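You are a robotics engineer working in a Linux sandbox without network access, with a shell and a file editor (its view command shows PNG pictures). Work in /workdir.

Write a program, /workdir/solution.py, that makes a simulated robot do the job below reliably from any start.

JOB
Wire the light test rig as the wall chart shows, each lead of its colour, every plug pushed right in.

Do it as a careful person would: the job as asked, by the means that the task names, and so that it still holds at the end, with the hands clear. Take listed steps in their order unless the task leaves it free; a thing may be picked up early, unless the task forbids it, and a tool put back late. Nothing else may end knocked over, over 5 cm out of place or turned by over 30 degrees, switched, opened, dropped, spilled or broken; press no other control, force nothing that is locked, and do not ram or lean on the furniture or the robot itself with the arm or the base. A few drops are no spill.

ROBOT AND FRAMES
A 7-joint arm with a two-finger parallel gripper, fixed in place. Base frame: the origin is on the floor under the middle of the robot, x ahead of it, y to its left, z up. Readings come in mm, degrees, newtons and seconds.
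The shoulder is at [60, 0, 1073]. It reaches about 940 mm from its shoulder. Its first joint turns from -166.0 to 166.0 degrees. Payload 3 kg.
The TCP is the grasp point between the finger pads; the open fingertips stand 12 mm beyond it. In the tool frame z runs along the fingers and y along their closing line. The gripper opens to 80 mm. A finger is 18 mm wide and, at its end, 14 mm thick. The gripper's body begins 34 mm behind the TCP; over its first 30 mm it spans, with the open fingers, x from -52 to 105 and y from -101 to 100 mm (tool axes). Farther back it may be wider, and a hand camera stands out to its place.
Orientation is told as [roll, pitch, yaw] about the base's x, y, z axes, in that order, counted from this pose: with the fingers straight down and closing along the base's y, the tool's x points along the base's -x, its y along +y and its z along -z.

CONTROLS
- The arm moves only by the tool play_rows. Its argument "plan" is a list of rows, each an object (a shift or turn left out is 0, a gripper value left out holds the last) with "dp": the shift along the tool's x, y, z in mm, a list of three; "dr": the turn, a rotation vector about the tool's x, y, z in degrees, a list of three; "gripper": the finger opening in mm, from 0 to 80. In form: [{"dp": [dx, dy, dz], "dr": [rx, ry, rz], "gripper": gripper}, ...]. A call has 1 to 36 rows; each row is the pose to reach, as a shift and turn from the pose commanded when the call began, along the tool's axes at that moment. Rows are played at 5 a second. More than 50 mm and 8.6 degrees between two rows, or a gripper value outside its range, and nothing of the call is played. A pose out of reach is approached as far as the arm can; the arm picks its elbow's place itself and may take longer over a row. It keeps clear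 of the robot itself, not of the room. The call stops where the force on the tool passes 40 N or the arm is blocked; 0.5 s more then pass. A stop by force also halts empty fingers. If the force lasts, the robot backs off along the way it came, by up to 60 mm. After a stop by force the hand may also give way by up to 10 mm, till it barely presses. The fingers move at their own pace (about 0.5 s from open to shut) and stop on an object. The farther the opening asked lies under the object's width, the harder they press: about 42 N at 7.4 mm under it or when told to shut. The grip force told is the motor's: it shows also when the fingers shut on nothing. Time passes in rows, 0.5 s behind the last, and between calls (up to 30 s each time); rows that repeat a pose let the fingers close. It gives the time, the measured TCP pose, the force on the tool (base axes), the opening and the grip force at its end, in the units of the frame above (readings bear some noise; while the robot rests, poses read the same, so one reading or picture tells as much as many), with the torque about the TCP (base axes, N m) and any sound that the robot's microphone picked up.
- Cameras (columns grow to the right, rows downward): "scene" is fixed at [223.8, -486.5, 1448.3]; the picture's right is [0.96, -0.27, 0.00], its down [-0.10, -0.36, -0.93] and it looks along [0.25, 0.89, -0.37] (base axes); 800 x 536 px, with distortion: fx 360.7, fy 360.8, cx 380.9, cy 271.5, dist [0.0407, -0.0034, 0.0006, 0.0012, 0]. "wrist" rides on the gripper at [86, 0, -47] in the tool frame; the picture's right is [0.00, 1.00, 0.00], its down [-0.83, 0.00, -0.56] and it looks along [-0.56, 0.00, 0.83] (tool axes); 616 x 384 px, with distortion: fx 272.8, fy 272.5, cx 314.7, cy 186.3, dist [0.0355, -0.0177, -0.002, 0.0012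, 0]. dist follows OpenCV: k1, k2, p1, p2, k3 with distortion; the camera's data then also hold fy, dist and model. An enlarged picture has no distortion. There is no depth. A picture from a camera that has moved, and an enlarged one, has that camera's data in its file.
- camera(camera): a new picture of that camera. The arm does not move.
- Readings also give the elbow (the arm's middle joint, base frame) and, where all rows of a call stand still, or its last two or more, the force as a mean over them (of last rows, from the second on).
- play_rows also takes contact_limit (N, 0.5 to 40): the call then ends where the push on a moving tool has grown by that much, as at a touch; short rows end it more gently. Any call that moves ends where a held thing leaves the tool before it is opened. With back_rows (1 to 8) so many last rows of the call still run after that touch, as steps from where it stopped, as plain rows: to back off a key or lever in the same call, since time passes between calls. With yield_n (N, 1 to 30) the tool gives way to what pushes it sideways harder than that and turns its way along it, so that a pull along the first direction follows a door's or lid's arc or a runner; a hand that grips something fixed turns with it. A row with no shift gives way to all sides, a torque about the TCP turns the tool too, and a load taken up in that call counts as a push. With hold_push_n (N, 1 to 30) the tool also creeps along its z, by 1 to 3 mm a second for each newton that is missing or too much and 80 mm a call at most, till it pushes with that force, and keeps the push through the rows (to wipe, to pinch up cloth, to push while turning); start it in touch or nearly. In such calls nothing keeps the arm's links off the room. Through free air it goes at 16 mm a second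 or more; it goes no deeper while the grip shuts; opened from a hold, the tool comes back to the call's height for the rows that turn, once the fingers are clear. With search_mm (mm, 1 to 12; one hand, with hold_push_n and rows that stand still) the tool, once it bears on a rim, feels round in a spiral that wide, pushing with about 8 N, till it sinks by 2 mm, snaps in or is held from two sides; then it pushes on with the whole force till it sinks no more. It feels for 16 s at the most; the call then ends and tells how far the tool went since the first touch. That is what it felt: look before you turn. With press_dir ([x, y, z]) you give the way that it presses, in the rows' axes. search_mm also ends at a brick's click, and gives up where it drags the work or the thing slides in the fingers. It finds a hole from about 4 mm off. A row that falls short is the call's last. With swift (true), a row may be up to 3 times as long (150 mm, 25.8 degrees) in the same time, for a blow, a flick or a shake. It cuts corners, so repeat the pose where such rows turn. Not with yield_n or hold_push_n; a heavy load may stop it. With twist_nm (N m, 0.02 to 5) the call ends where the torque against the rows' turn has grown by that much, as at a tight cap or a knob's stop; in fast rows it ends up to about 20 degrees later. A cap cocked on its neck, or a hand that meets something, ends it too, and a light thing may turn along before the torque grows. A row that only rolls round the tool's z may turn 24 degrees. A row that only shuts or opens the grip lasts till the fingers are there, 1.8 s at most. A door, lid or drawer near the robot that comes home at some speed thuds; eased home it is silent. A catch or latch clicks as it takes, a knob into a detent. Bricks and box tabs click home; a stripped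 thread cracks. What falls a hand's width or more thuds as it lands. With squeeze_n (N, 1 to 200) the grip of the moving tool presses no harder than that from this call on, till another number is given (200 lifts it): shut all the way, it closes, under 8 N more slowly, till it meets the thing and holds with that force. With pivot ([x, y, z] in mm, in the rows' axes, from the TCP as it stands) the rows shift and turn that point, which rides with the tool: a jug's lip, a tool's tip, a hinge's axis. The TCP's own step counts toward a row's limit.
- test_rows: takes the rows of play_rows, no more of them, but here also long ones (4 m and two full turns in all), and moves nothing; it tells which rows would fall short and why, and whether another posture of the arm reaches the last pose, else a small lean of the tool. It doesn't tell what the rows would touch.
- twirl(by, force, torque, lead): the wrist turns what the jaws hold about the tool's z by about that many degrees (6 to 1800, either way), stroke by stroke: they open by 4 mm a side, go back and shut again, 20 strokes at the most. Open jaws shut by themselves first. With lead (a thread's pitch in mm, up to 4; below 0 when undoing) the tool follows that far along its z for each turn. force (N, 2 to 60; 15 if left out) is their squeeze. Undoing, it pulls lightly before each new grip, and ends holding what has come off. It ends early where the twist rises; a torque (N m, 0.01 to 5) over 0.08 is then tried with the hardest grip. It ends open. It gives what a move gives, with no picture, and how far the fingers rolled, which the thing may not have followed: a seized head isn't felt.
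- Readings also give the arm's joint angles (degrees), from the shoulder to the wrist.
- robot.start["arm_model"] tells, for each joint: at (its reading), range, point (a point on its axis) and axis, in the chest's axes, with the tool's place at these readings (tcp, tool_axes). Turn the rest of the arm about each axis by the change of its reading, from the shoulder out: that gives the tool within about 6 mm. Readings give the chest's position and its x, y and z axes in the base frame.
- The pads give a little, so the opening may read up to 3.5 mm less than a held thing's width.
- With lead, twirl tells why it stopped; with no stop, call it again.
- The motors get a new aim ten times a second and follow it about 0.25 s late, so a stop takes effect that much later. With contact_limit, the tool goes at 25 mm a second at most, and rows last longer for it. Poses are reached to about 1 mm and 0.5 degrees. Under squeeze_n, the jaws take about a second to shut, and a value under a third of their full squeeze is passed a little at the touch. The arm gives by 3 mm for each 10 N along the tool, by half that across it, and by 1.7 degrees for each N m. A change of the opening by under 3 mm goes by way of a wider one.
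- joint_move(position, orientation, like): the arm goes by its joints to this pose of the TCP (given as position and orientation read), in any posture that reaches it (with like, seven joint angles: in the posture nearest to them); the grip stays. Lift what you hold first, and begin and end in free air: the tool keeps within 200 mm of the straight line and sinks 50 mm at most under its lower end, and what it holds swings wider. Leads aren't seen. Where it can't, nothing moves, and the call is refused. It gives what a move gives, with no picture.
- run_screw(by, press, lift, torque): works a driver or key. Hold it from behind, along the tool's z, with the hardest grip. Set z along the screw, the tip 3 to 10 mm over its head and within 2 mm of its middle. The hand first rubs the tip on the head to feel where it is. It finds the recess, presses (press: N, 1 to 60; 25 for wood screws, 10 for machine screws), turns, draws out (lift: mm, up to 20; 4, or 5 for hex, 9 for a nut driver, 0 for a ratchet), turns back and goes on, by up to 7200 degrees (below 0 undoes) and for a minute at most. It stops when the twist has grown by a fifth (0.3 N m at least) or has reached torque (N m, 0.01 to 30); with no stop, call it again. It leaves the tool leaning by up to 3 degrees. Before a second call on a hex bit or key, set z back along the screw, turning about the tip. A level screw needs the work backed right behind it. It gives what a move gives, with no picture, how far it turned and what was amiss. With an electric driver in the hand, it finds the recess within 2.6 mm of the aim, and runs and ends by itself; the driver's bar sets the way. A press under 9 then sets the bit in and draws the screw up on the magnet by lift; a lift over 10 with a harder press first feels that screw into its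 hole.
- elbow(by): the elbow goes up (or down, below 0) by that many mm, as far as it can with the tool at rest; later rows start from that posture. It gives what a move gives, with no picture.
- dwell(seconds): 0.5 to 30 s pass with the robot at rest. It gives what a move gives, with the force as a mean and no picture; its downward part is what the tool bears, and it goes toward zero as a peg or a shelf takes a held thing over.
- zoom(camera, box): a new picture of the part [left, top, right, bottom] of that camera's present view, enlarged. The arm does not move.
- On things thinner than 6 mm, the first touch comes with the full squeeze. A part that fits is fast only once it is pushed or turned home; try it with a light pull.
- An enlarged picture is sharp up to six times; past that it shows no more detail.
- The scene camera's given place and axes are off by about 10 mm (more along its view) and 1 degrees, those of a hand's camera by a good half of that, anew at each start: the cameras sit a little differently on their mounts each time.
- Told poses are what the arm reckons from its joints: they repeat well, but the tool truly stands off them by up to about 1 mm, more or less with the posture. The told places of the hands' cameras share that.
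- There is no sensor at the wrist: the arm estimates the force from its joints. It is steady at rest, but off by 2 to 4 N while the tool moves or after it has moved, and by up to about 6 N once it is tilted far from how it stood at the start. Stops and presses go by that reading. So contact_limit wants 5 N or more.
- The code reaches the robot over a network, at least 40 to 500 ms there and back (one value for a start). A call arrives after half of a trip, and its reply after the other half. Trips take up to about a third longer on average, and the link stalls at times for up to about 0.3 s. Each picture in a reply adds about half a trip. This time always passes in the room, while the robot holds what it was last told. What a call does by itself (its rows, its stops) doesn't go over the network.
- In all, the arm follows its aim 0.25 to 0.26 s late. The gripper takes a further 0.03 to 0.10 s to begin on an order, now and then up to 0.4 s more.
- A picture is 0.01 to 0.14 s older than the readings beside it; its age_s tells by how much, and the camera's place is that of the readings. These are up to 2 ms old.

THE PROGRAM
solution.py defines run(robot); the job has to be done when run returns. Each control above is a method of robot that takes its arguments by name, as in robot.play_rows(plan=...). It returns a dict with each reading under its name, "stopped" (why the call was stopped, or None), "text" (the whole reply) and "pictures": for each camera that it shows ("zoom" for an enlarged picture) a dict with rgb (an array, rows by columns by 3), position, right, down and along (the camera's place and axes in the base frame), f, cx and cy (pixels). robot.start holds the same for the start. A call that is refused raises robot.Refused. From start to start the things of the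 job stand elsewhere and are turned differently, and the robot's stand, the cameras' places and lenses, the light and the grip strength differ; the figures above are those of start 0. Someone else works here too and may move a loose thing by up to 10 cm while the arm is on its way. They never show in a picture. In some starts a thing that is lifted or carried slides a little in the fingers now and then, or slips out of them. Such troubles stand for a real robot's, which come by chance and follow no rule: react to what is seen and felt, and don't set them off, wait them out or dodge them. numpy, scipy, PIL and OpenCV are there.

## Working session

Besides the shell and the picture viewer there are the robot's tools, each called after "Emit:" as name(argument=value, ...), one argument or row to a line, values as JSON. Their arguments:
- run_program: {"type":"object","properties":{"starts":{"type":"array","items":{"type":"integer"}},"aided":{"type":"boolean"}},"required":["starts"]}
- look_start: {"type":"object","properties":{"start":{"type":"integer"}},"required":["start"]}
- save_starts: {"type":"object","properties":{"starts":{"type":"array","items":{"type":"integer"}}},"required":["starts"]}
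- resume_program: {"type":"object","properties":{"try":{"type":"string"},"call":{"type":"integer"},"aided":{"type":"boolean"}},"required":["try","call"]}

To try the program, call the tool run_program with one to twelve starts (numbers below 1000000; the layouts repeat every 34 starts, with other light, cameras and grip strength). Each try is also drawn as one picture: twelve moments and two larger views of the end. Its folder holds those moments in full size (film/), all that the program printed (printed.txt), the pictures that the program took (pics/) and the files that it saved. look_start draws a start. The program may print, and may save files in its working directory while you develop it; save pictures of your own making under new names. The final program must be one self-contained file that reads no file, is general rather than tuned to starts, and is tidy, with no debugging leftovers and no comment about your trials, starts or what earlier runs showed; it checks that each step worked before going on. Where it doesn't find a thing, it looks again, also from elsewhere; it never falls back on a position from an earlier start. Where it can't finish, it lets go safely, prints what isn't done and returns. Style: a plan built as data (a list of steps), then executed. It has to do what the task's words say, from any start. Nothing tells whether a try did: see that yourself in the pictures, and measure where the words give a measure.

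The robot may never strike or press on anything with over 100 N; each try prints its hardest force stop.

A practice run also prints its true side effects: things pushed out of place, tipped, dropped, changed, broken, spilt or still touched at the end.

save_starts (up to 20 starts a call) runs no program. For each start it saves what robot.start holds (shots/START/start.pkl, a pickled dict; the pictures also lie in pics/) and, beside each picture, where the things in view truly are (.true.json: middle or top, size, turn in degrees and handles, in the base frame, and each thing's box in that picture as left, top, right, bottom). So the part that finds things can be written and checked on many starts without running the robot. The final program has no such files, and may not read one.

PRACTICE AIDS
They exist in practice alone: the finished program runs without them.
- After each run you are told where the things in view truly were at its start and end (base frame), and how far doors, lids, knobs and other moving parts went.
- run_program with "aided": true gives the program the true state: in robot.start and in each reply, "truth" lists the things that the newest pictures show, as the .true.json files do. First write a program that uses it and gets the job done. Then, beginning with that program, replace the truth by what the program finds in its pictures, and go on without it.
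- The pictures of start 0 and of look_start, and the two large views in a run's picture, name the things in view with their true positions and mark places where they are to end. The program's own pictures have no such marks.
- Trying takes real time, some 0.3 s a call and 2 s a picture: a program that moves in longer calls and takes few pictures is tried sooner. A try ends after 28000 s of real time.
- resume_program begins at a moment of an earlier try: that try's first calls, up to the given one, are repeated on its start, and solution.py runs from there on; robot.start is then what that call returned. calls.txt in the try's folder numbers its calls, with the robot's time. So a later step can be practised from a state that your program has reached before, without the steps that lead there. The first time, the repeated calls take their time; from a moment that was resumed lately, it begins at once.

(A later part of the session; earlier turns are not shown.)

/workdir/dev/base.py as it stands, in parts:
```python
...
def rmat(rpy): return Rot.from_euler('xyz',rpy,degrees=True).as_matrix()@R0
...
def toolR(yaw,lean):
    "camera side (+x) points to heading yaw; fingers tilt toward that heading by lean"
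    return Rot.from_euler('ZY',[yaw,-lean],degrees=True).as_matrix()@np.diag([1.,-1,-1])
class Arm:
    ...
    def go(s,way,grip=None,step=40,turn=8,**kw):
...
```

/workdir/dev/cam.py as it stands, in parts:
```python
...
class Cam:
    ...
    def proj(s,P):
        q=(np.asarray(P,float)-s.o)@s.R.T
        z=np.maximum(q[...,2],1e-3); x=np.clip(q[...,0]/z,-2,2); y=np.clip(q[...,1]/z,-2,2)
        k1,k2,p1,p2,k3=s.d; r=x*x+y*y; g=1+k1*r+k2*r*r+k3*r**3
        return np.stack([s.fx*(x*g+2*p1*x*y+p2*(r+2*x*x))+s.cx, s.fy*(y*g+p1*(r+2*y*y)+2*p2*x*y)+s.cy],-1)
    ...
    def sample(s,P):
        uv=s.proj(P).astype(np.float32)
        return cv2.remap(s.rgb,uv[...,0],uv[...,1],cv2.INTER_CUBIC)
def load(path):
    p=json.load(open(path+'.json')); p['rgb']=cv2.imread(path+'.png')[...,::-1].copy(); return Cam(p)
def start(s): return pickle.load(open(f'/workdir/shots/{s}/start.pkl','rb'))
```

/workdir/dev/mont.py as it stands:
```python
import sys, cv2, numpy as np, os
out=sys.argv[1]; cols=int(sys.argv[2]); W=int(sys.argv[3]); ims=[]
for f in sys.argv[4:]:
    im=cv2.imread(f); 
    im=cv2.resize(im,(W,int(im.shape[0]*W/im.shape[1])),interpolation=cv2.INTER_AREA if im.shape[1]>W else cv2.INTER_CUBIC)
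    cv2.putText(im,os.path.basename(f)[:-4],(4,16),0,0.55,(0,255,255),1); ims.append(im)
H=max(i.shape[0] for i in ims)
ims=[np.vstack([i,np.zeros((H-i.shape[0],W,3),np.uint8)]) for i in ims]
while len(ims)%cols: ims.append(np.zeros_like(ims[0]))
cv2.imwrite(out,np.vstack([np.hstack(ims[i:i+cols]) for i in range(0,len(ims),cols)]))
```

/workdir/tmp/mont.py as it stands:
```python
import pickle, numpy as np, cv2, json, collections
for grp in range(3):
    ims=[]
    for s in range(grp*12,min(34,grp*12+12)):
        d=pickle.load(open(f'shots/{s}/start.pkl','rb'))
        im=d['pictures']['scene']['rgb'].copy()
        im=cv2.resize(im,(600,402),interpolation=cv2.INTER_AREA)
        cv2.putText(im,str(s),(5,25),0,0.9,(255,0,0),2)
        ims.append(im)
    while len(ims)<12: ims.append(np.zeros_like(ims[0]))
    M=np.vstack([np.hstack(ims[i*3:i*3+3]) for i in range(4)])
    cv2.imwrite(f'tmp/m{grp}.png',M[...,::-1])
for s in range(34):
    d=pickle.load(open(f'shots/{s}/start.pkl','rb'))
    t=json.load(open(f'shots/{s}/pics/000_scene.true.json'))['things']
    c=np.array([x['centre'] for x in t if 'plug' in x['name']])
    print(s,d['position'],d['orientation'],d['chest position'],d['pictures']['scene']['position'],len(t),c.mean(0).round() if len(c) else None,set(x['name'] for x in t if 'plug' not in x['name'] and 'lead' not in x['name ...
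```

Emit:
run_program(
  starts=[4],
  aided=true,
)

```text
start 4: the program ran to its end; ended at 37 s after 40 calls; force stops 0; side effects: none; picture: runs/004_start4/film.png
truly, at the start (base frame, mm): black test lead middle [226.0, 580.0, 743.0]; black barrel plug middle [134.0, 543.0, 747.0], turned 127.0 degrees; black barrel plug middle [165.0, 501.0, 747.0], turned 127.0 degrees; black test lead middle [342.0, 533.0, 743.0]; black barrel plug middle [255.0, 486.0, 747.0], turned 134.0 degrees; black barrel plug middle [291.0, 448.0, 747.0], turned 134.0 degrees; green test lead middle [555.0, 392.0, 743.0]; green barrel plug middle [442.0, 357.0, 747.0], turned 141.0 degrees; green barrel plug middle [482.0, 325.0, 747.0], turned 141.0 degrees; blue test lead middle [674.0, 245.0, 743.0]; blue barrel plug middle [558.0, 212.0, 747.0], turned 118.0 degrees; blue barrel plug middle [582.0, 166.0, 747.0], turned 118.0 degrees; red test lead middle [416.0, 416.0, 743.0]; red barrel plug middle [333.0, 328.0, 747.0], turned 149.0 degrees; red barrel plug middle [377.0, 302.0, 747.0], turned 149.0 degrees
truly, at the end (base frame, mm): black test lead middle [226.0, 580.0, 743.0]; black barrel plug middle [134.0, 543.0, 747.0], turned 127.0 degrees; black barrel plug middle [165.0, 501.0, 747.0], turned 127.0 degrees; black test lead middle [342.0, 533.0, 743.0]; black barrel plug middle [255.0, 486.0, 747.0], turned 134.0 degrees; black barrel plug middle [291.0, 448.0, 747.0], turned 134.0 degrees; green test lead middle [555.0, 392.0, 743.0]; green barrel plug middle [442.0, 357.0, 747.0], turned 141.0 degrees; green barrel plug middle [482.0, 325.0, 747.0], turned 141.0 degrees; blue test lead middle [674.0, 245.0, 743.0]; blue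 barrel plug middle [558.0, 212.0, 747.0], turned 118.0 degrees; blue barrel plug middle [582.0, 166.0, 747.0], turned 118.0 degrees; red test lead middle [416.0, 416.0, 743.0]; red barrel plug middle [333.0, 328.0, 747.0], turned 149.0 degrees; red barrel plug middle [377.0, 302.0, 747.0], turned 149.0 degrees
4, 559.6, 889.5]
orientation: [0.1, 44.7, -131.1]
ft_force: [-0.5, -1.4, -0.4]
wrist_torque: [0.03, 0.01, 0.26]
gripper_width: 80.1
grip_force: 0.1
joint angles: [163.8, -98.8, -94.8, 127.8, -141.0, 72.6, -111.1]
elbow: [382.1, -8.0, 1017.9]
out of reach, approached as far as the arm can: row 4 (row 4: joint 1, 2 at its end (1 is at the shoulder); short by 18.0 mm and 0.0 degrees)
joints allow a turn about the tool's z of: [230.0, -90.0]
chest position: [0.1, 0.2, 1073.1]
chest axes: [[1.0, 0.0001, 0.0], [-0.0001, 1.0, 0.0], [0.0, 0.0, 1.0]]
[363.4, 559.6, 889.5] [0.1, 44.7, -131.1] [163.8, -98.8, -94.8, 127.8, -141.0, 72.6, -111.1] [382.1, -8.0, 1017.9] [-0.5, -1.4, -0.4]
STOP clock: 29.3
position: [390.0, 456.0, 912.6]
orientation: [-0.2, 65.9, -131.2]
ft_force: [-0.9, 0.0, -1.2]
wrist_torque: [0.1, 0.24, 0.29]
gripper_width: 80.1
grip_force: 0.1
joint angles: [151.9, -52.2, -104.7, 141.5, -163.7, 47.4, -60.7]
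elbow: [329.2, -52.9, 1250.1]
out of reach, approached as far as the arm can: row 3 (row 3: joint 5 at its end (1 is at the shoulder); short by 7.0 mm and 2.0 degrees)
joints allow a turn about the tool's z of: [200.0, -150.0]
chest position: [-0.0, 0.2, 1073.1]
chest axes: [[1.0, 0.0, 0.0], [0.0, 1.0, 0.0], [0.0, 0.0, 1.0]]
[390.0, 456.0, 912.6] [-0.2, 65.9, -131.2] [151.9, -52.2, -104.7, 141.5, -163.7, 47.4, -60.7] [329.2, -52.9, 1250.1] [-0.9, 0.0, -1.2]
STOP clock: 30.3
position: [390.1, 456.0, 912.6]
orientation: [0.1, 65.8, -131.0]
ft_force: [-0.9, -0.2, -1.1]
wrist_torque: [0.09, 0.18, 0.24]
gripper_width: 80.1
grip_force: 0.1
joint angles: [151.9, -52.2, -104.7, 141.5, -163.5, 47.4, -60.9]
elbow: [329.2, -52.9, 1250.1]
out of reach, approached as far as the arm can: row 1 (row 1: joint 5 at its end (1 is at the shoulder); short by 21.0 mm and 8.0 degrees)
joints allow a turn about the tool's z of: [200.0, -150.0]
chest position: [0.1, 0.2, 1073.1]
chest axes: [[1.0, 0.0, 0.0], [0.0, 1.0, 0.0], [0.0, 0.0, 1.0]]
[390.1, 456.0, 912.6] [0.1, 65.8, -131.0] [151.9, -52.2, -104.7, 141.5, -163.5, 47.4, -60.9] [329.2, -52.9, 1250.1] [-0.9, -0.2, -1.1]
[418.1, 339.3, 889.7] [-0.4, 40.3, -131.1] [140.9, -33.8, -109.8, 141.1, -135.4, 15.8, -79.4] [263.1, -65.0, 1320.1] [0.5, -0.3, -0.3]
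[418.2, 339.3, 889.7] [-0.2, 40.2, -130.9] [141.1, -33.4, -109.9, 141.0, -135.1, 15.8, -79.5] [261.9, -63.9, 1321.1] [0.6, -0.1, -0.5]
[418.2, 339.3, 889.7] [-0.2, 40.2, -130.9] [141.1, -33.4, -109.9, 141.0, -135.1, 15.8, -79.5] [261.9, -63.9, 1321.1] [0.7, -0.4, -0.8]
```

```bash
cd /workdir; grep -E '^\[|out of' runs/004_start4/printed.txt; cd runs/004_start4/pics; ls *.png; python3 ../../../dev/mont.py /workdir/tmp/a.png 3 616 0[0-9][1-9]_wrist.png 0[1-9]0_wrist.png
```

```text
[300.4, 508.3, 969.6] [-0.2, 0.2, 49.3] [60.7, 9.6, 4.1, 122.2, -1.0, 48.6, 16.1] [120.0, 119.0, 1371.1] [1.2, -0.2, 1.0]
[565.1, 278.5, 970.4] [0.1, 0.3, 49.1] [37.5, 11.8, -8.9, 119.0, 2.3, 49.6, -21.9] [182.1, 77.9, 1366.0] [1.8, 1.7, -1.1]
[404.8, 323.9, 940.4] [-0.3, 30.2, -131.1] [93.1, -5.5, -51.3, 159.6, -0.2, -6.0, -188.1] [122.9, 24.2, 1393.0] [-0.5, -2.1, 1.1]
out of reach, approached as far as the arm can: row 7 (row 7: joint 1, 5 at its end (1 is at the shoulder); short by 13.0 mm and 2.0 degrees)
[276.6, 514.2, 844.7] [0.5, 59.5, -130.5] [163.8, -84.5, -108.3, 142.8, -163.7, 72.3, -82.5] [386.1, -13.2, 1077.0] [0.2, -2.0, -1.6]
out of reach, approached as far as the arm can: row 1 (row 1: joint 1, 5 at its end (1 is at the shoulder); short by 27.0 mm and 5.0 degrees)
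[279.6, 512.9, 843.6] [-0.1, 59.7, -130.9] [163.6, -83.5, -108.6, 142.7, -163.8, 71.3, -81.5] [385.9, -14.0, 1083.1] [0.0, -2.0, -1.6]
out of reach, approached as far as the arm can: row 2 (row 2: joint 1, 5 at its end (1 is at the shoulder); short by 37.0 mm and 3.0 degrees)
[308.8, 492.1, 838.5] [0.0, 61.0, -131.0] [163.6, -69.7, -111.2, 142.4, -163.5, 63.7, -70.1] [376.1, -13.1, 1155.0] [0.1, -1.3, -0.8]
out of reach, approached as far as the arm can: row 1 (row 1: joint 1, 5 at its end (1 is at the shoulder); short by 12.0 mm and 1.0 degrees)
[328.2, 477.2, 838.2] [0.2, 61.5, -131.1] [163.6, -61.9, -112.8, 142.3, -163.9, 59.4, -63.4] [363.0, -9.9, 1193.7] [-0.2, -1.3, -0.7]
out of reach, approached as far as the arm can: row 1 (row 1: joint 1, 5 at its end (1 is at the shoulder); short by 25.0 mm and 1.0 degrees)
[338.8, 467.9, 838.9] [0.3, 61.5, -131.1] [163.5, -57.6, -113.8, 142.3, -164.1, 56.7, -59.9] [354.0, -8.0, 1214.2] [-0.4, -1.3, -1.1]
[654.4, 306.2, 889.9] [-0.1, 44.7, -131.1] [148.3, -54.5, -127.0, 110.1, -102.6, 5.6, -133.4] [338.0, -94.1, 1216.0] [-1.0, -0.4, -0.7]
[466.6, 469.9, 889.3] [0.1, 44.9, -131.3] [156.4, -59.5, -109.8, 124.4, -128.0, 35.0, -97.7] [353.9, -43.0, 1209.0] [-0.1, 0.1, -0.2]
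out of reach, approached as far as the arm can: row 4 (row 4: joint 1, 2 at its end (1 is at the shoulder); short by 18.0 mm and 0.0 degrees)
[363.4, 559.6, 889.5] [0.1, 44.7, -131.1] [163.8, -98.8, -94.8, 127.8, -141.0, 72.6, -111.1] [382.1, -8.0, 1017.9] [-0.5, -1.4, -0.4]
out of reach, approached as far as the arm can: row 3 (row 3: joint 5 at its end (1 is at the shoulder); short by 7.0 mm and 2.0 degrees)
[390.0, 456.0, 912.6] [-0.2, 65.9, -131.2] [151.9, -52.2, -104.7, 141.5, -163.7, 47.4, -60.7] [329.2, -52.9, 1250.1] [-0.9, 0.0, -1.2]
out of reach, approached as far as the arm can: row 1 (row 1: joint 5 at its end (1 is at the shoulder); short by 21.0 mm and 8.0 degrees)
[390.1, 456.0, 912.6] [0.1, 65.8, -131.0] [151.9, -52.2, -104.7, 141.5, -163.5, 47.4, -60.9] [329.2, -52.9, 1250.1] [-0.9, -0.2, -1.1]
[418.1, 339.3, 889.7] [-0.4, 40.3, -131.1] [140.9, -33.8, -109.8, 141.1, -135.4, 15.8, -79.4] [263.1, -65.0, 1320.1] [0.5, -0.3, -0.3]
[418.2, 339.3, 889.7] [-0.2, 40.2, -130.9] [141.1, -33.4, -109.9, 141.0, -135.1, 15.8, -79.5] [261.9, -63.9, 1321.1] [0.6, -0.1, -0.5]
[418.2, 339.3, 889.7] [-0.2, 40.2, -130.9] [141.1, -33.4, -109.9, 141.0, -135.1, 15.8, -79.5] [261.9, -63.9, 1321.1] [0.7, -0.4, -0.8]
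000_scene.png
000_wrist.png
002_wrist.png
004_wrist.png
008_wrist.png
009_zoom.png
012_wrist.png
013_zoom.png
015_wrist.png
016_zoom.png
018_wrist.png
019_zoom.png
021_wrist.png
022_zoom.png
024_wrist.png
025_zoom.png
028_wrist.png
030_wrist.png
033_wrist.png
035_wrist.png
037_wrist.png
039_zoom.png
040_zoom.png
043_zoom.png
045_zoom.png
```

View /workdir/tmp/a.png

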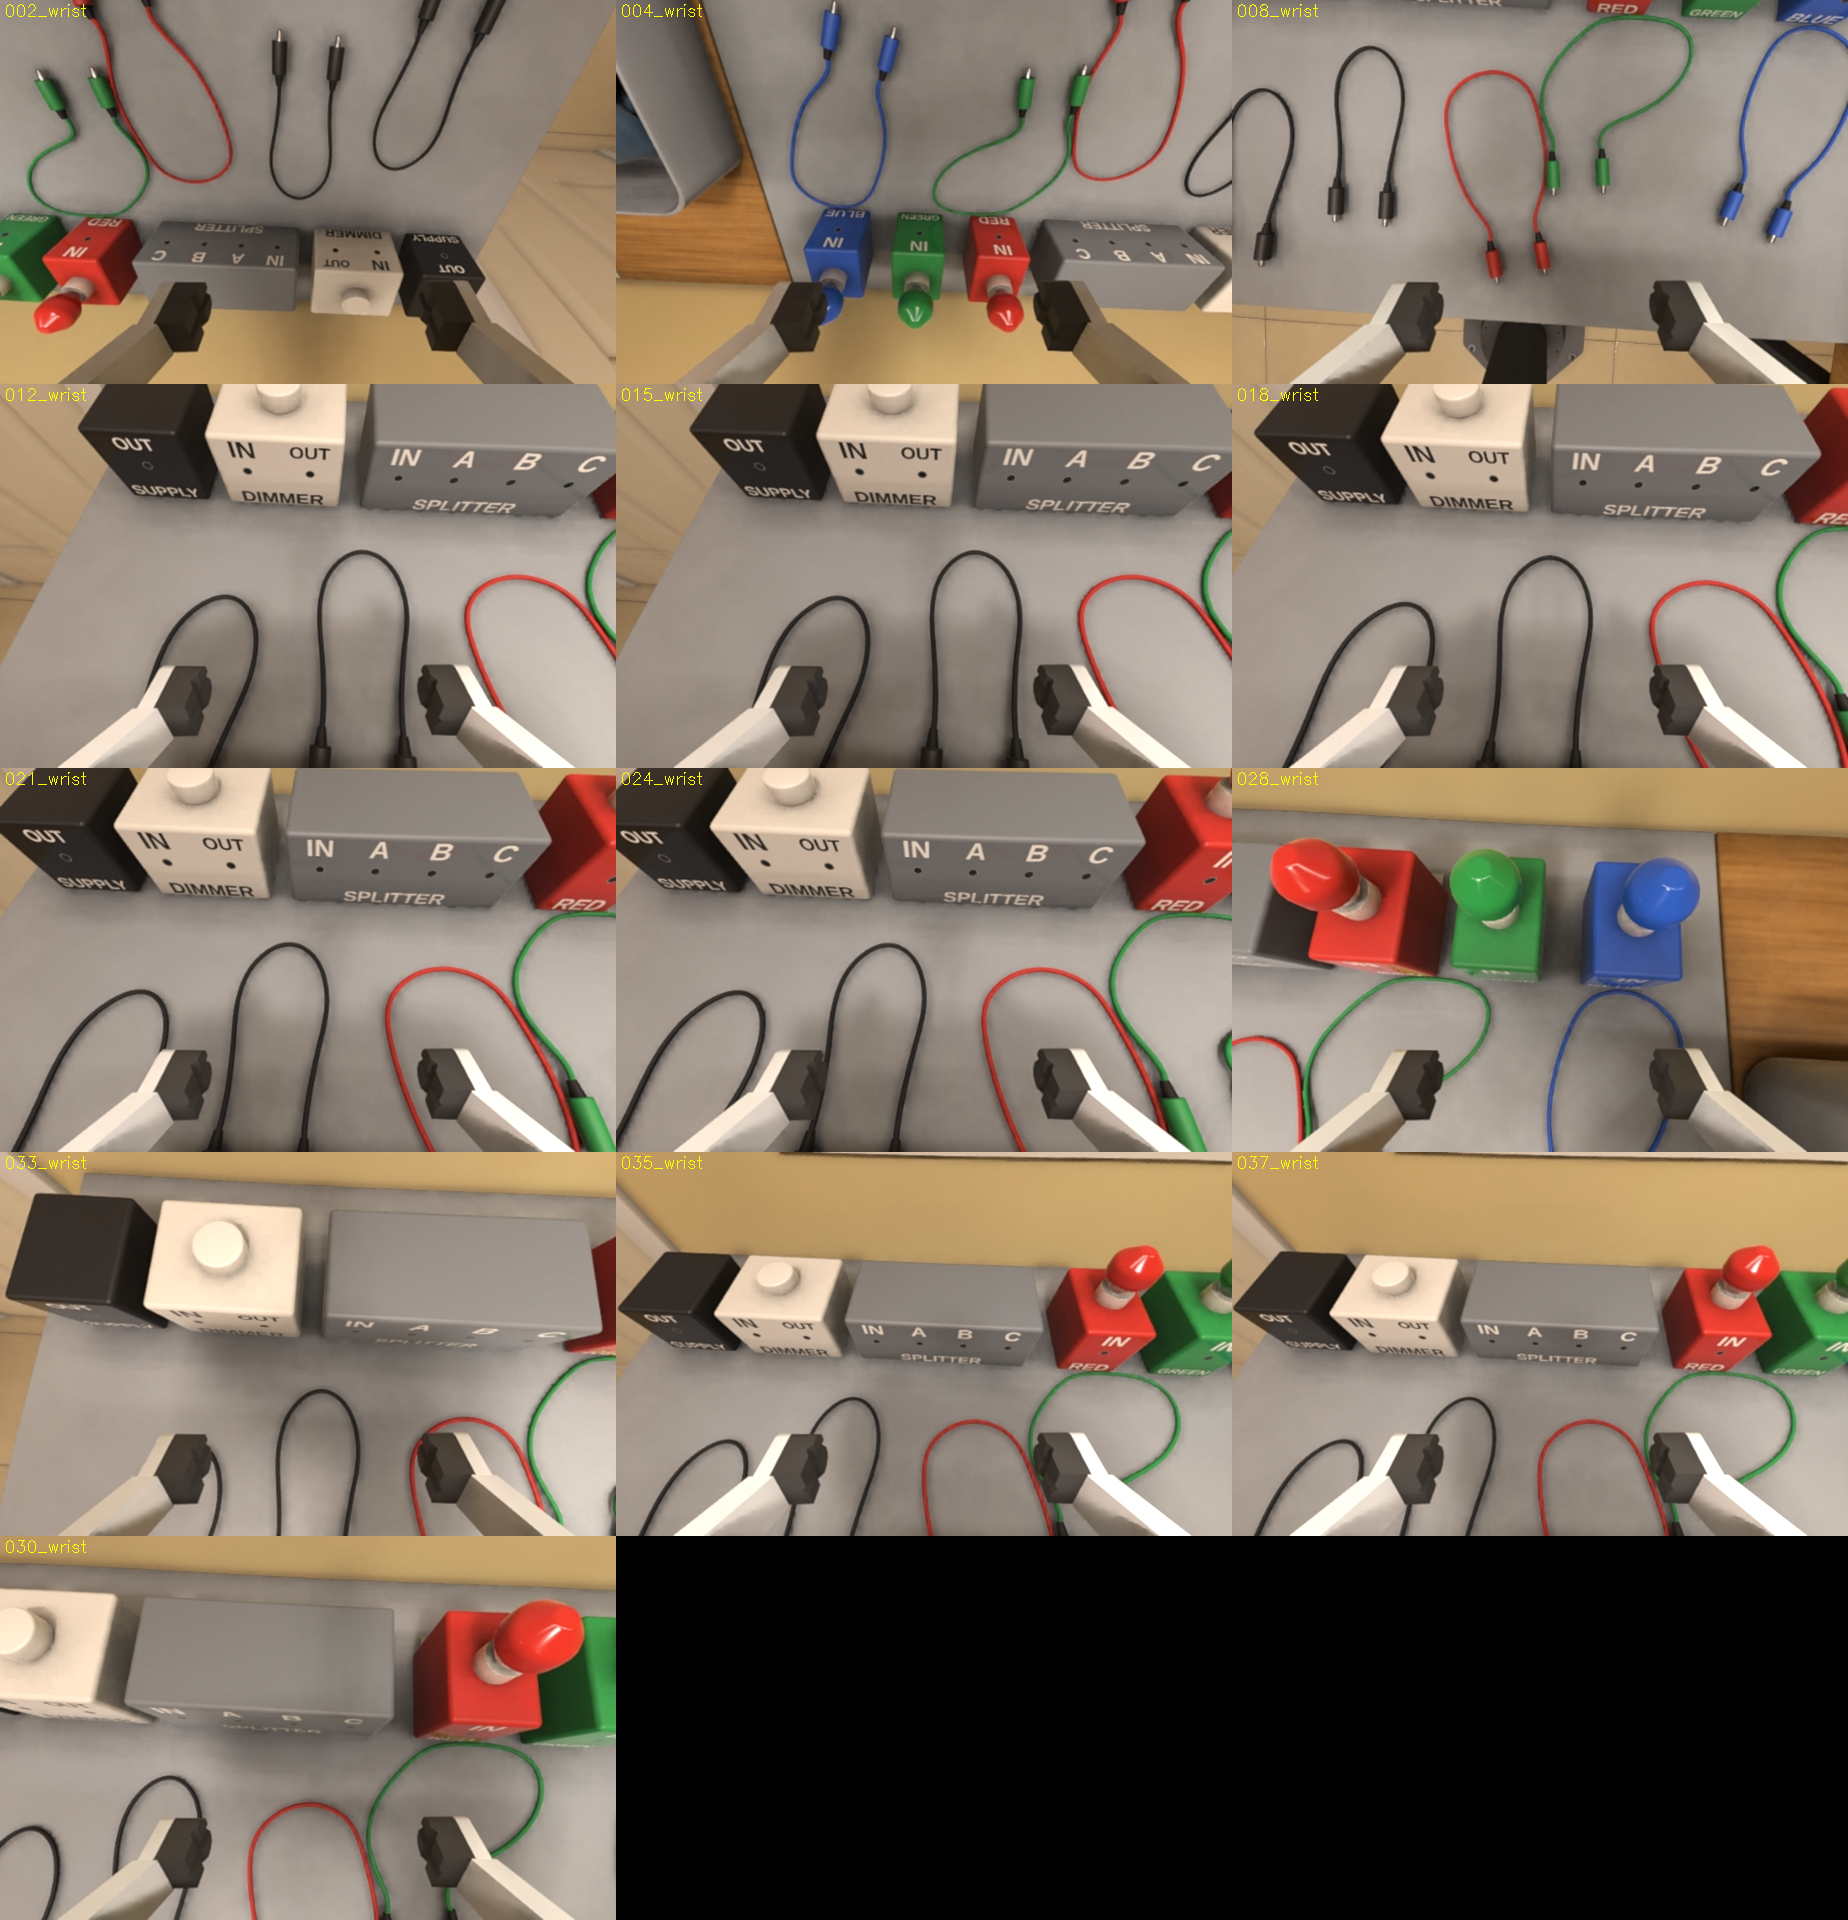

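```bash
cd /workdir; cat > tmp/ba.py <<'E'
import sys; sys.path.insert(0,'dev')
from cam import *; from base import *
from scipy.optimize import least_squares
import copy
D='runs/004_start4/pics/'
# socket ids 0 supply,1 dIN,2 dOUT,3 sIN,4 A,5 B,6 C,7 R,8 G,9 Bl
obs={D+'002_wrist':{0:(444,256),1:(377,250),2:(334,248),3:(277,246),4:(240,245),5:(204,244),6:(167,243),7:(90,239)},
D+'004_wrist':{3:(569,246),4:(532,244),5:(496,242),6:(459,240),7:(382,237),8:(304,233),9:(223,230)},
D+'012_wrist':{0:(147,81),1:(247,87),2:(310,90),3:(398,94),4:(454,97),5:(511,99),6:(569,101)},
D+'021_wrist':{0:(66,89),1:(167,94),2:(231,97),3:(320,101),4:(375,103),5:(432,106),6:(489,108),7:(612,112)},
D+'035_wrist':{0:(62,178),1:(140,183),2:(191,186),3:(259,190),4:(303,192),5:(347,194),6:(392,196),7:(487,201)},
'runs/003_start4/pics/024_wrist':{6:(36,178),7:(148,183),8:(268,188),9:(392,193)},
'runs/003_start4/pics/027_wrist':{3:(55,27),4:(124,32),5:(195,37),6:(267,42),7:(420,52)},
}
obs.pop('runs/003_start4/pics/027_wrist')
C={k:load(k) for k in obs}
for k in obs:
    g=C[k].rgb.astype(float).max(2)
    for i,(x,y) in obs[k].items():
        if i==0 or x>608: continue
        for it in range(2):
            x,y=int(round(x)),int(round(y)); w=g[y-5:y+6,x-6:x+7]; w=np.clip(np.median(w)*.8-w,0,None); Y,X=np.mgrid[y-5:y+6,x-6:x+7]
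            x,y=(w*X).sum()/w.sum(),(w*Y).sum()/w.sum()
        obs[k][i]=(x,y)
def fix(c,e):
    c=copy.copy(c); c.o=c.o+e[:3]@c.R; c.R=Rot.from_rotvec(np.radians(e[3:6])).as_matrix()@c.R; return c
n=np.array([np.cos(np.radians(49)),np.sin(np.radians(49)),0]); u=np.array([n[1],-n[0],0]); O=np.array([550,490,740.]); Z=np.array([0,0,1.])
def res(x):
    P=x[6:].reshape(-1,3); r=[]
    for k in obs:
        c=fix(C[k],x[:6])
        for i,uv in obs[k].items(): r+=list(c.proj(P[i])-uv)
    return r+list(x[:3]*.03)+list(x[3:6]*.3)
x0=np.r_[np.zeros(6),np.array([O+u*(i*60-350)+Z*40 for i in range(10)]).ravel()]
s=least_squares(res,x0); e=s.x[:6]; P=s.x[6:].reshape(-1,3); print(e.round(2),np.std(s.fun))
d=np.linalg.svd((P-P.mean(0))[:,:2])[2][0]; d*=np.sign(d@u[:2]); u=np.r_[d,0]; n=np.array([-u[1],u[0],0]); print(np.degrees(np.arctan2(n[1],n[0])),P[6])
print(np.c_[(P-P[6])@u,(P-P[6])@n,P[:,2]-740].round(1))
O=P[6].copy(); O[2]=740
ims=[]
for k in [D+'021_wrist',D+'035_wrist','runs/003_start4/pics/024_wrist']:
    S,H=np.meshgrid(np.arange(-400,360,.4),np.arange(100,-10,-.4))
    im=fix(C[k],e).sample(O+S[...,None]*u+H[...,None]*Z)
    for g in range(-400,360,20): cv2.line(im,(int((g+400)/.4),0),(int((g+400)/.4),12 if g%100 else 30),(0,255,255),1)
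    for h in (0,40,80): im[int((100-h)/.4),::4]=(0,255,255)
    ims.append(im)
for k in [D+'033_wrist',D+'028_wrist']:
    S,H=np.meshgrid(np.arange(-400,360,.4),np.arange(120,-20,-.4))
    im=fix(load(k),e).sample(O+S[...,None]*u+H[...,None]*n+Z*80)
    for g in range(-400,360,20): cv2.line(im,(int((g+400)/.4),0),(int((g+400)/.4),12 if g%100 else 30),(0,255,255),1)
    for h in (0,40,80): im[int((120-h)/.4),::4]=(0,255,255)
    ims.append(im)
cv2.imwrite('tmp/a.png',np.vstack(ims)[...,::-1])
np.savez('tmp/rig4.npz',e=e,O=O,u=u,n=n,P=P)
E
python3 tmp/ba.py
```

```text
[ 1.3  -0.54 -9.89 -0.99  0.19 -0.53] 0.2543071892653041
44.72476755288433 [529.20451308 500.92414004 782.46496106]
[[-341.6    1.1   40.8]
 [-255.8   -0.7   42.7]
 [-203.8   -0.5   42.7]
 [-131.9   -1.    43.3]
 [ -88.1   -0.6   43.1]
 [ -44.1   -0.4   42.9]
 [   0.     0.    42.5]
 [  91.8    0.4   41.9]
 [ 187.     0.5   42.6]
 [ 281.5   -0.5   44.1]]
```

View /workdir/tmp/a.png

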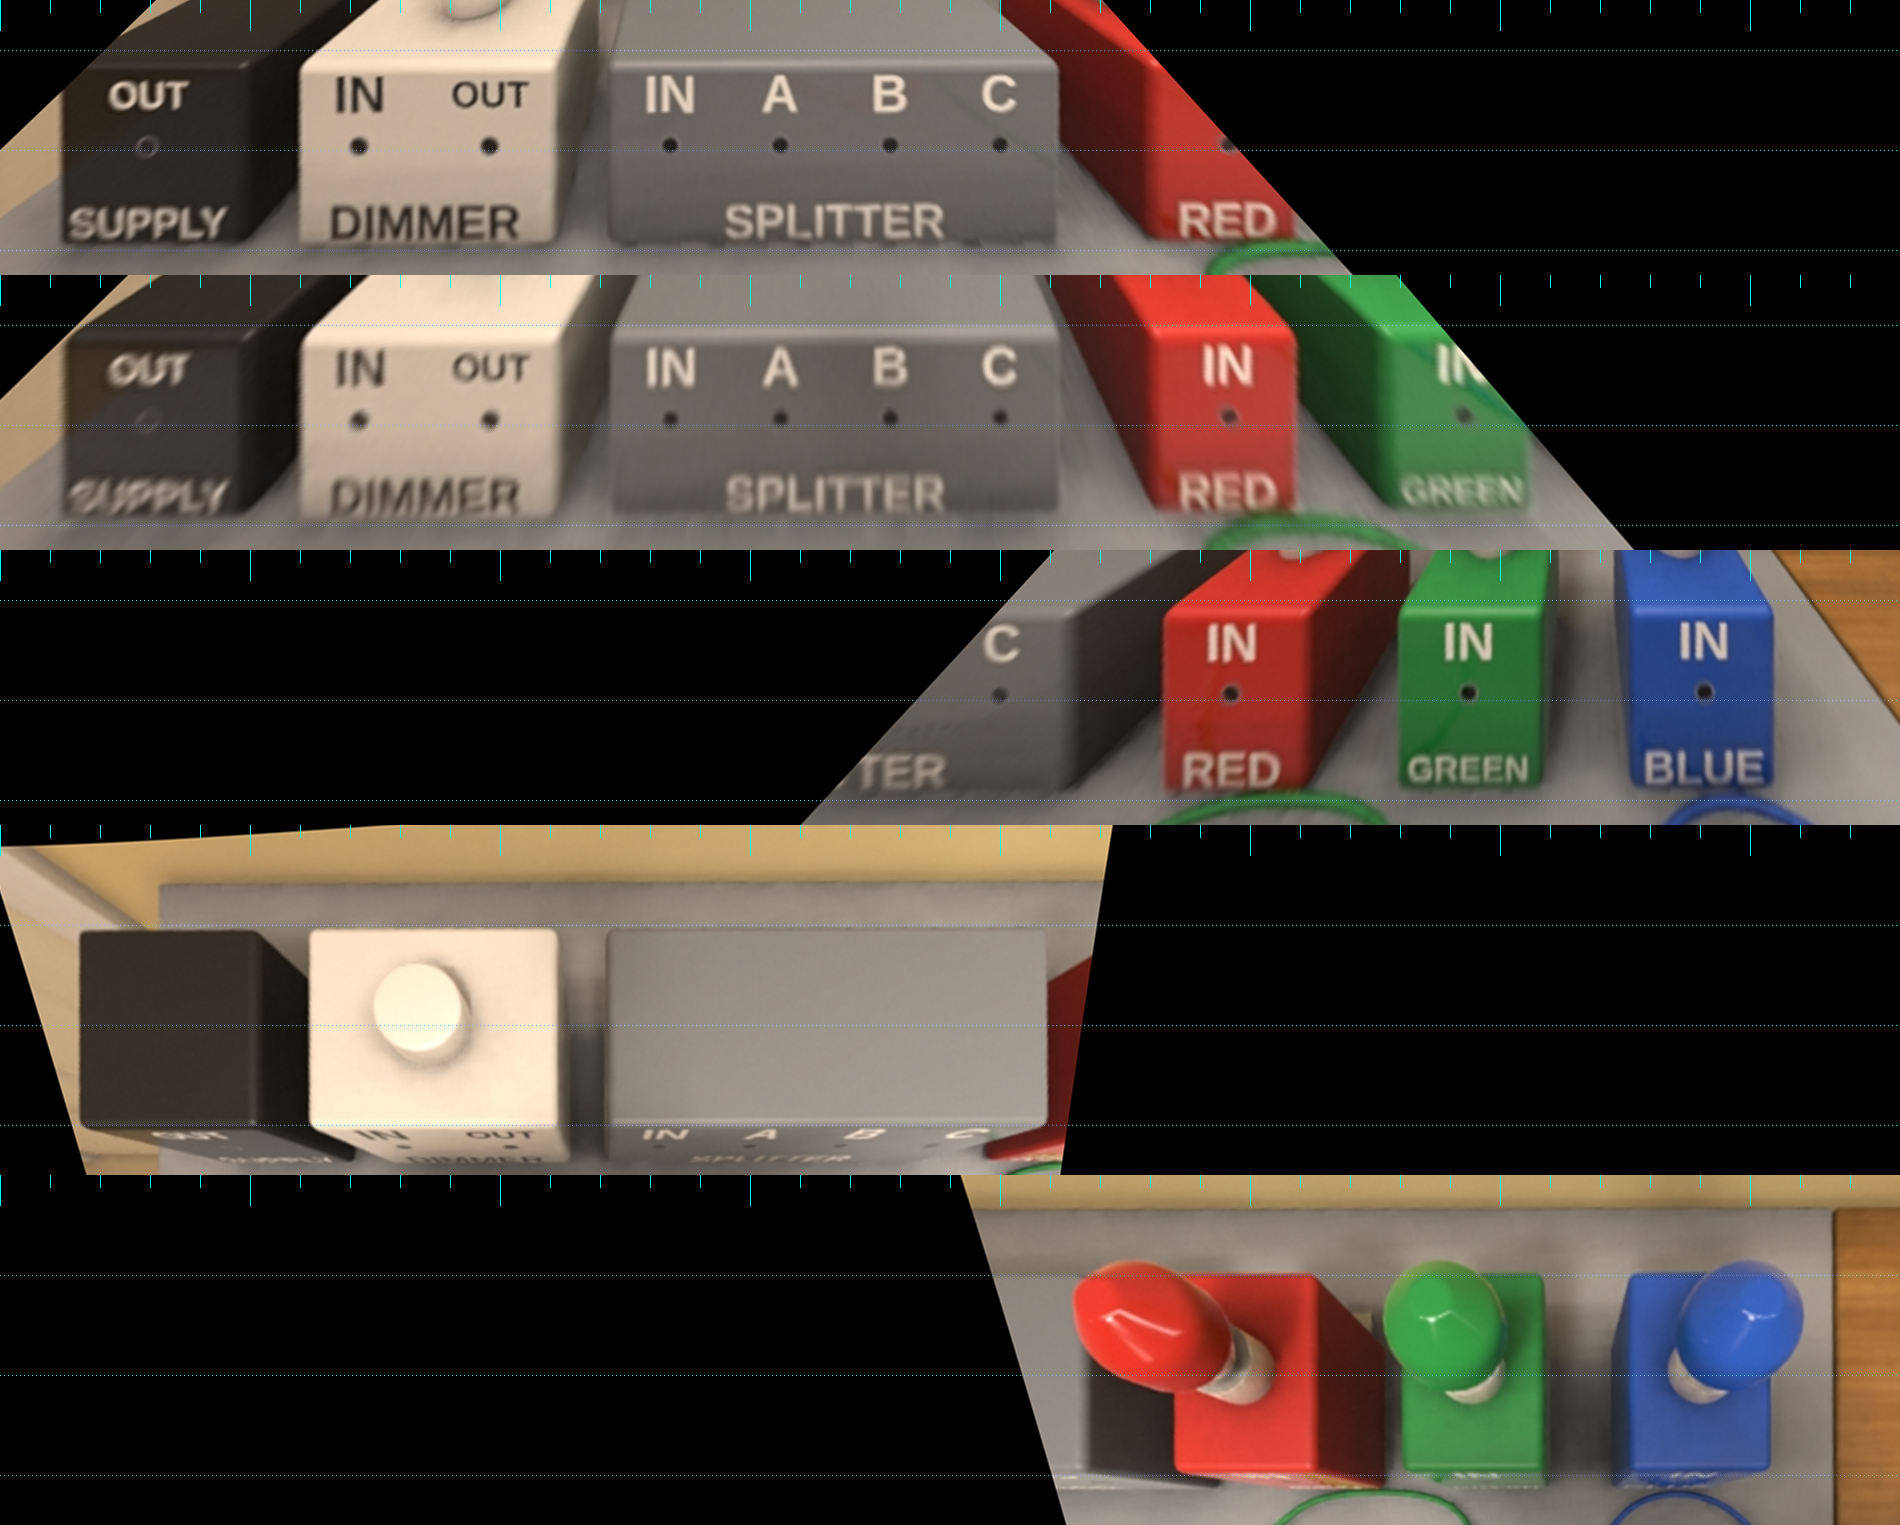

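```bash
cd /workdir/runs/004_start4/pics; python3 ../../../dev/mont.py /workdir/tmp/a.png 2 700 039_zoom.png 040_zoom.png 043_zoom.png 045_zoom.png; cat 039_zoom.json; echo; cat 040_zoom.json; echo; cat 043_zoom.json; python3 -c "
import cv2
for k in ['009','039','043','013']: print(cv2.imread(k+'_zoom.png').shape)"
```

```text
{"position": [441.0, 366.4, 980.1], "right": [0.7577, -0.6525, -0.0037], "down": [-0.6493, -0.7534, -0.1031], "along": [0.0645, 0.0805, -0.9947], "f": 855.4, "cx": 648.9, "cy": -230.0, "age_s": 0.037}
{"position": [441.1, 366.3, 980.0], "right": [0.7572, -0.6532, -0.0031], "down": [-0.65, -0.7529, -0.1027], "along": [0.0648, 0.0797, -0.9947], "f": 854.9, "cx": -63.5, "cy": -229.0, "age_s": 0.03}
{"position": [441.0, 366.4, 979.9], "right": [0.7569, -0.6535, -0.0028], "down": [-0.6502, -0.7527, -0.1025], "along": [0.0649, 0.0793, -0.9947], "f": 857.2, "cx": 310.4, "cy": -231.2, "age_s": 0.025}(385, 616, 3)
(385, 616, 3)
(385, 616, 3)
(385, 616, 3)
```

View /workdir/tmp/a.png

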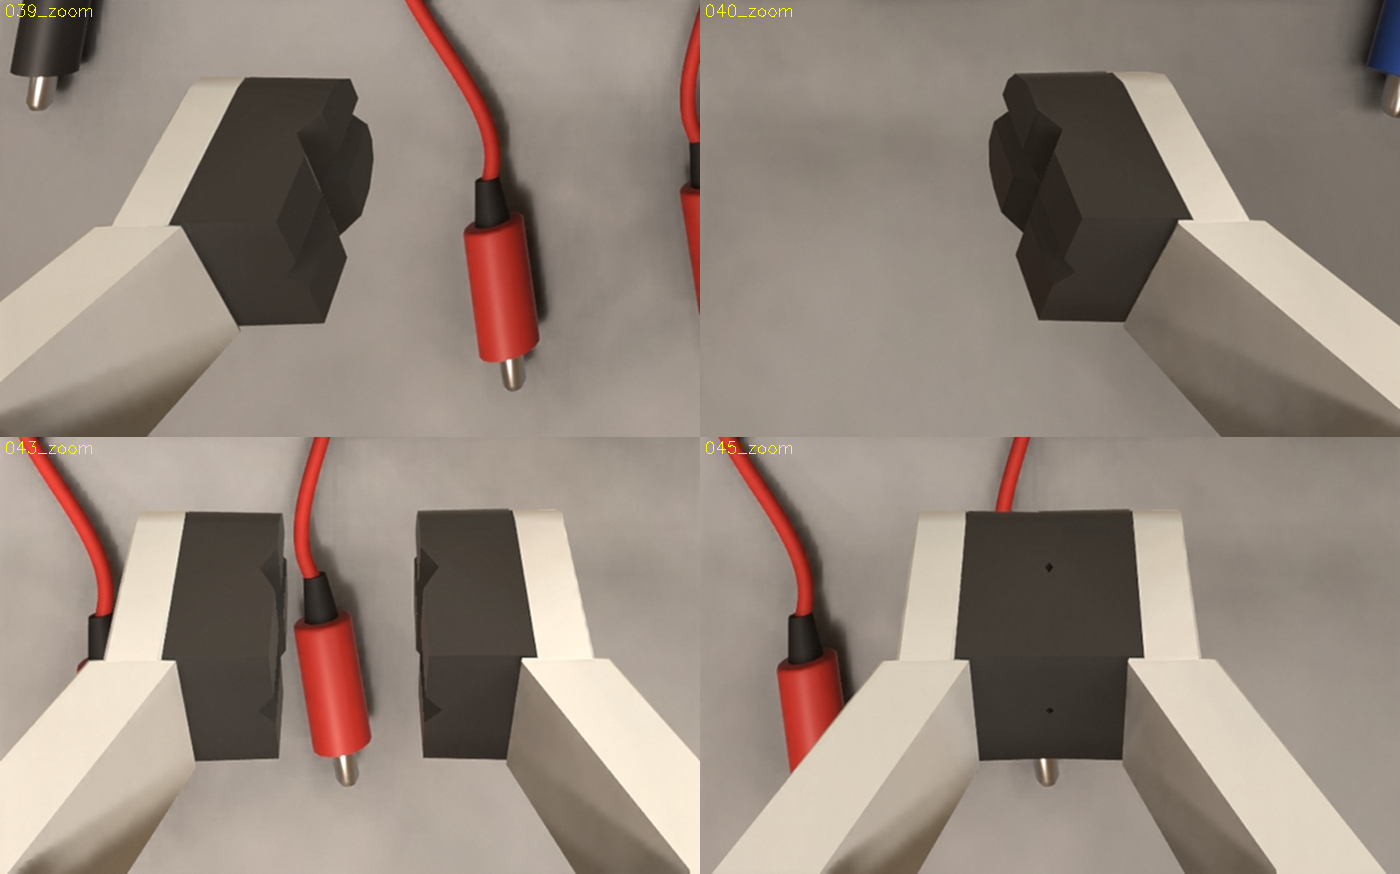

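```bash
cd /workdir; cat > dev/kin.py <<'E'
import numpy as np
from scipy.spatial.transform import Rotation as Rot
from scipy.optimize import least_squares
class Kin:
    def __init__(s,st):
        m=st['arm_model']; s.q0=np.array(m['at']); s.rng=np.array(m['range']); s.pt=np.array(m['point'])+np.array(st['chest position']); s.ax=np.array(m['axis'])
        s.tcp=np.array(m['tcp'])+np.array(st['chest position']); s.R=np.array(m['tool_axes']).T
    def fk(s,q):
        R=np.eye(3); t=np.zeros(3); P=[]; A=[]
        Q=Rot.from_rotvec(s.ax*np.radians(q-s.q0)[:,None]).as_matrix()
        for i in range(7):
            P.append(R@s.pt[i]+t); A.append(R@s.ax[i])
            t=t+R@(s.pt[i]-Q[i]@s.pt[i]); R=R@Q[i]
        return R@s.tcp+t,R@s.R,np.array(P),np.array(A)
    def ik(s,p,R,q,q3=0):
        def res(q):
            a,B,_,_=s.fk(q); return np.r_[a-p,Rot.from_matrix(B@R.T).as_rotvec()*300,(q[2]-q3)*.3]
        r=least_squares(res,q); return r.x,np.abs(r.fun).max()
E
cat > tmp/k.py <<'E'
import sys; sys.path.insert(0,'dev')
from cam import *; from base import *; from kin import *
np.set_printoptions(suppress=True,linewidth=200)
K=Kin(start(1))
for name,hd,leans in (('B',360,(25,30,35,40,45)),('A',180,(-15,-22))):
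  for lean in leans:
    for n,z in ((665,788),(560,850),(480,900)):
        out=[]
        for s in (-400,-200,0,150,320):
            q=np.array([np.degrees(np.arctan2(-s,n)),10,0,110,0,50,np.degrees(np.arctan2(-s,n))-(hd-180)])
            for l in np.linspace(0,lean,5): q,e=K.ik(np.array([60+n,-s,z]),toolR(hd,l),q)
            out.append(str(q[4:].round().astype(int)))
        print(name,lean,n,z,' '.join(out))
E
python3 tmp/k.py
```

```text
B 25 665 788 [ -32   24 -121] [ -42    8 -126] [   0   -2 -180] [  42    6 -230] [  37   17 -238]
B 25 560 850 [ -42   21 -108] [ -58    7 -109] [   0   -6 -180] [  61    4 -249] [  48   15 -253]
B 25 480 900 [ -43   23 -102] [ -57    9 -108] [   0   -5 -180] [  59    5 -248] [  49   17 -257]
B 30 665 788 [ -45   21 -110] [ -66    6 -104] [   0   -9 -180] [  71    4 -256] [  54   14 -254]
B 30 560 850 [-56  20 -95] [-82   7 -86] [   0  -14 -180] [  90    4 -276] [  66   14 -269]
B 30 480 900 [-56  23 -90] [-80   8 -86] [   0  -13 -180] [  87    5 -275] [  65   17 -272]
B 35 665 788 [-60  20 -97] [-90   7 -81] [   0  -17 -180] [  97    4 -283] [  71   14 -270]
B 35 560 850 [-70  20 -82] [-103    8  -65] [   0  -23 -180] [ 113    6 -301] [  82   15 -284]
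B 35 480 900 [-69  23 -78] [-99  10 -66] [   0  -22 -180] [ 110    6 -299] [  80   18 -286]
B 40 665 788 [-74  20 -83] [-110    8  -60] [   0  -24 -180] [ 120    6 -307] [  88   15 -286]
B 40 560 850 [-82  22 -70] [-119   12  -48] [   0  -31 -180] [ 130    9 -319] [  96   18 -298]
B 40 480 900 [-80  25 -68] [-114   13  -51] [   0  -31 -180] [ 126   10 -316] [  92   20 -298]
B 45 665 788 [-87  21 -71] [-126   12  -44] [   0  -32 -180] [ 137   10 -324] [ 102   17 -300]
B 45 560 850 [-93  25 -60] [-130   16  -36] [   0  -39 -180] [ 141   15 -331] [ 107   21 -309]
B 45 480 900 [-90  28 -58] [-124   18  -39] [   0  -40 -180] [ 136   15 -328] [ 102   24 -309]
A -15 665 788 [-14  35  42] [-13  19  28] [ 0 14  0] [ 11  17 -22] [ 14  27 -38]
A -15 560 850 [-19  29  52] [-18  15  36] [ 0 10  0] [ 16  13 -29] [ 20  23 -47]
A -15 480 900 [-20  29  58] [-19  17  40] [ 0 11  0] [ 17  15 -32] [ 21  23 -52]
A -22 665 788 [-26  27  53] [-30  11  43] [0 3 0] [ 28   8 -38] [ 29  19 -51]
A -22 560 850 [-34  23  65] [-43   9  58] [ 0 -1  0] [ 43   6 -53] [ 38  17 -64]
A -22 480 900 [-36  24  71] [-43  10  60] [0 0 0] [ 42   7 -54] [ 40  18 -69]
```

```bash
cd /workdir; cat > dev/ex3.py <<'E'
def hv(h): return np.array([np.cos(np.radians(h)),np.sin(np.radians(h)),0])
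Z=np.array([0,0,1.])
def run(robot):
    a=Arm(robot)
    n=hv(44.8); u=hv(-45.2); O=np.array([529.2,500.9,740.])
    def show(t,r): print(t,r['position'],r['orientation'],r['joint angles'],r['ft_force'],r['gripper_width'],r['grip_force'],r['stopped'],[ (k,v) for k,v in r.items() if k not in ('stopped','text','clock','position','orientation','ft_force','wrist_torque','gripper_width','grip_force','joint angles','elbow',"joints allow a turn about the tool's z of",'chest position','chest axes','truth','pictures')])
    def snap():
        r=robot.zoom(camera='scene',box=[380,190,640,360])
        for t in r['truth']:
            if 'red barrel' in t['name']: print('   ',t)
    LEAN=15
    def G(h): return toolR(h+180,-LEAN)
    def turn(p0,h0,p1,h1,k=12): return [(p0+(p1-p0)*i/k,G(h0+(h1-h0)*i/k)) for i in range(1,k+1)]
    c=np.array([377,302,747.]); h=239
    p=c-4*hv(h)+Z*7.5
    show('above',a.go(turn(a.p,0,p+Z*80,h),grip=34))
    robot.camera(camera='wrist')
    show('down',a.go([(p+Z*15,G(h))])); show('down',a.go([(p,G(h))],step=5,contact_limit=8))
    robot.camera(camera='wrist')
    show('shut',a.go([(a.p,a.R)]*4,grip=0))
    robot.zoom(camera='wrist',box=[234,284,394,384])
    show('lift',a.go([(p+Z*45,G(h))],step=15)); snap()
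    robot.zoom(camera='wrist',box=[234,284,394,384])
    q=O-n*160+Z*60
    T=turn(a.p,h,q,45,24)
    for i in range(4):
        show('turn',a.go(T[i*6:i*6+6])); snap()
    robot.camera(camera='wrist')
    q=O-n*(28+25)+Z*(40+7.5)
    show('pre',a.go([(q,G(44.8))],step=20)); snap()
    robot.camera(camera='wrist')
    robot.zoom(camera='wrist',box=[234,284,394,384])
    show('touch',a.go([(q+n*45,G(44.8))],step=5,contact_limit=6)); snap()
    a.p=np.array(a.last['position'])
    r=robot.play_rows(plan=[{}]*10,hold_push_n=20,search_mm=5,press_dir=(a.R.T@n).tolist()); print(r['text']); snap()
    robot.zoom(camera='wrist',box=[234,284,394,384])
    a.p=np.array(r['position']); a.R=rmat(r['orientation'])
    show('open',a.go([(a.p,a.R)]*4,grip=26)); 
    show('up',a.go([(a.p+Z*60-n*20,a.R)])); snap()
    show('up',a.go([(O-n*70+Z*120,toolR(225,10))],grip=80)); snap()
    robot.camera(camera='wrist')
E
cat dev/base.py dev/ex3.py > solution.py
```

```text
(no output)
```

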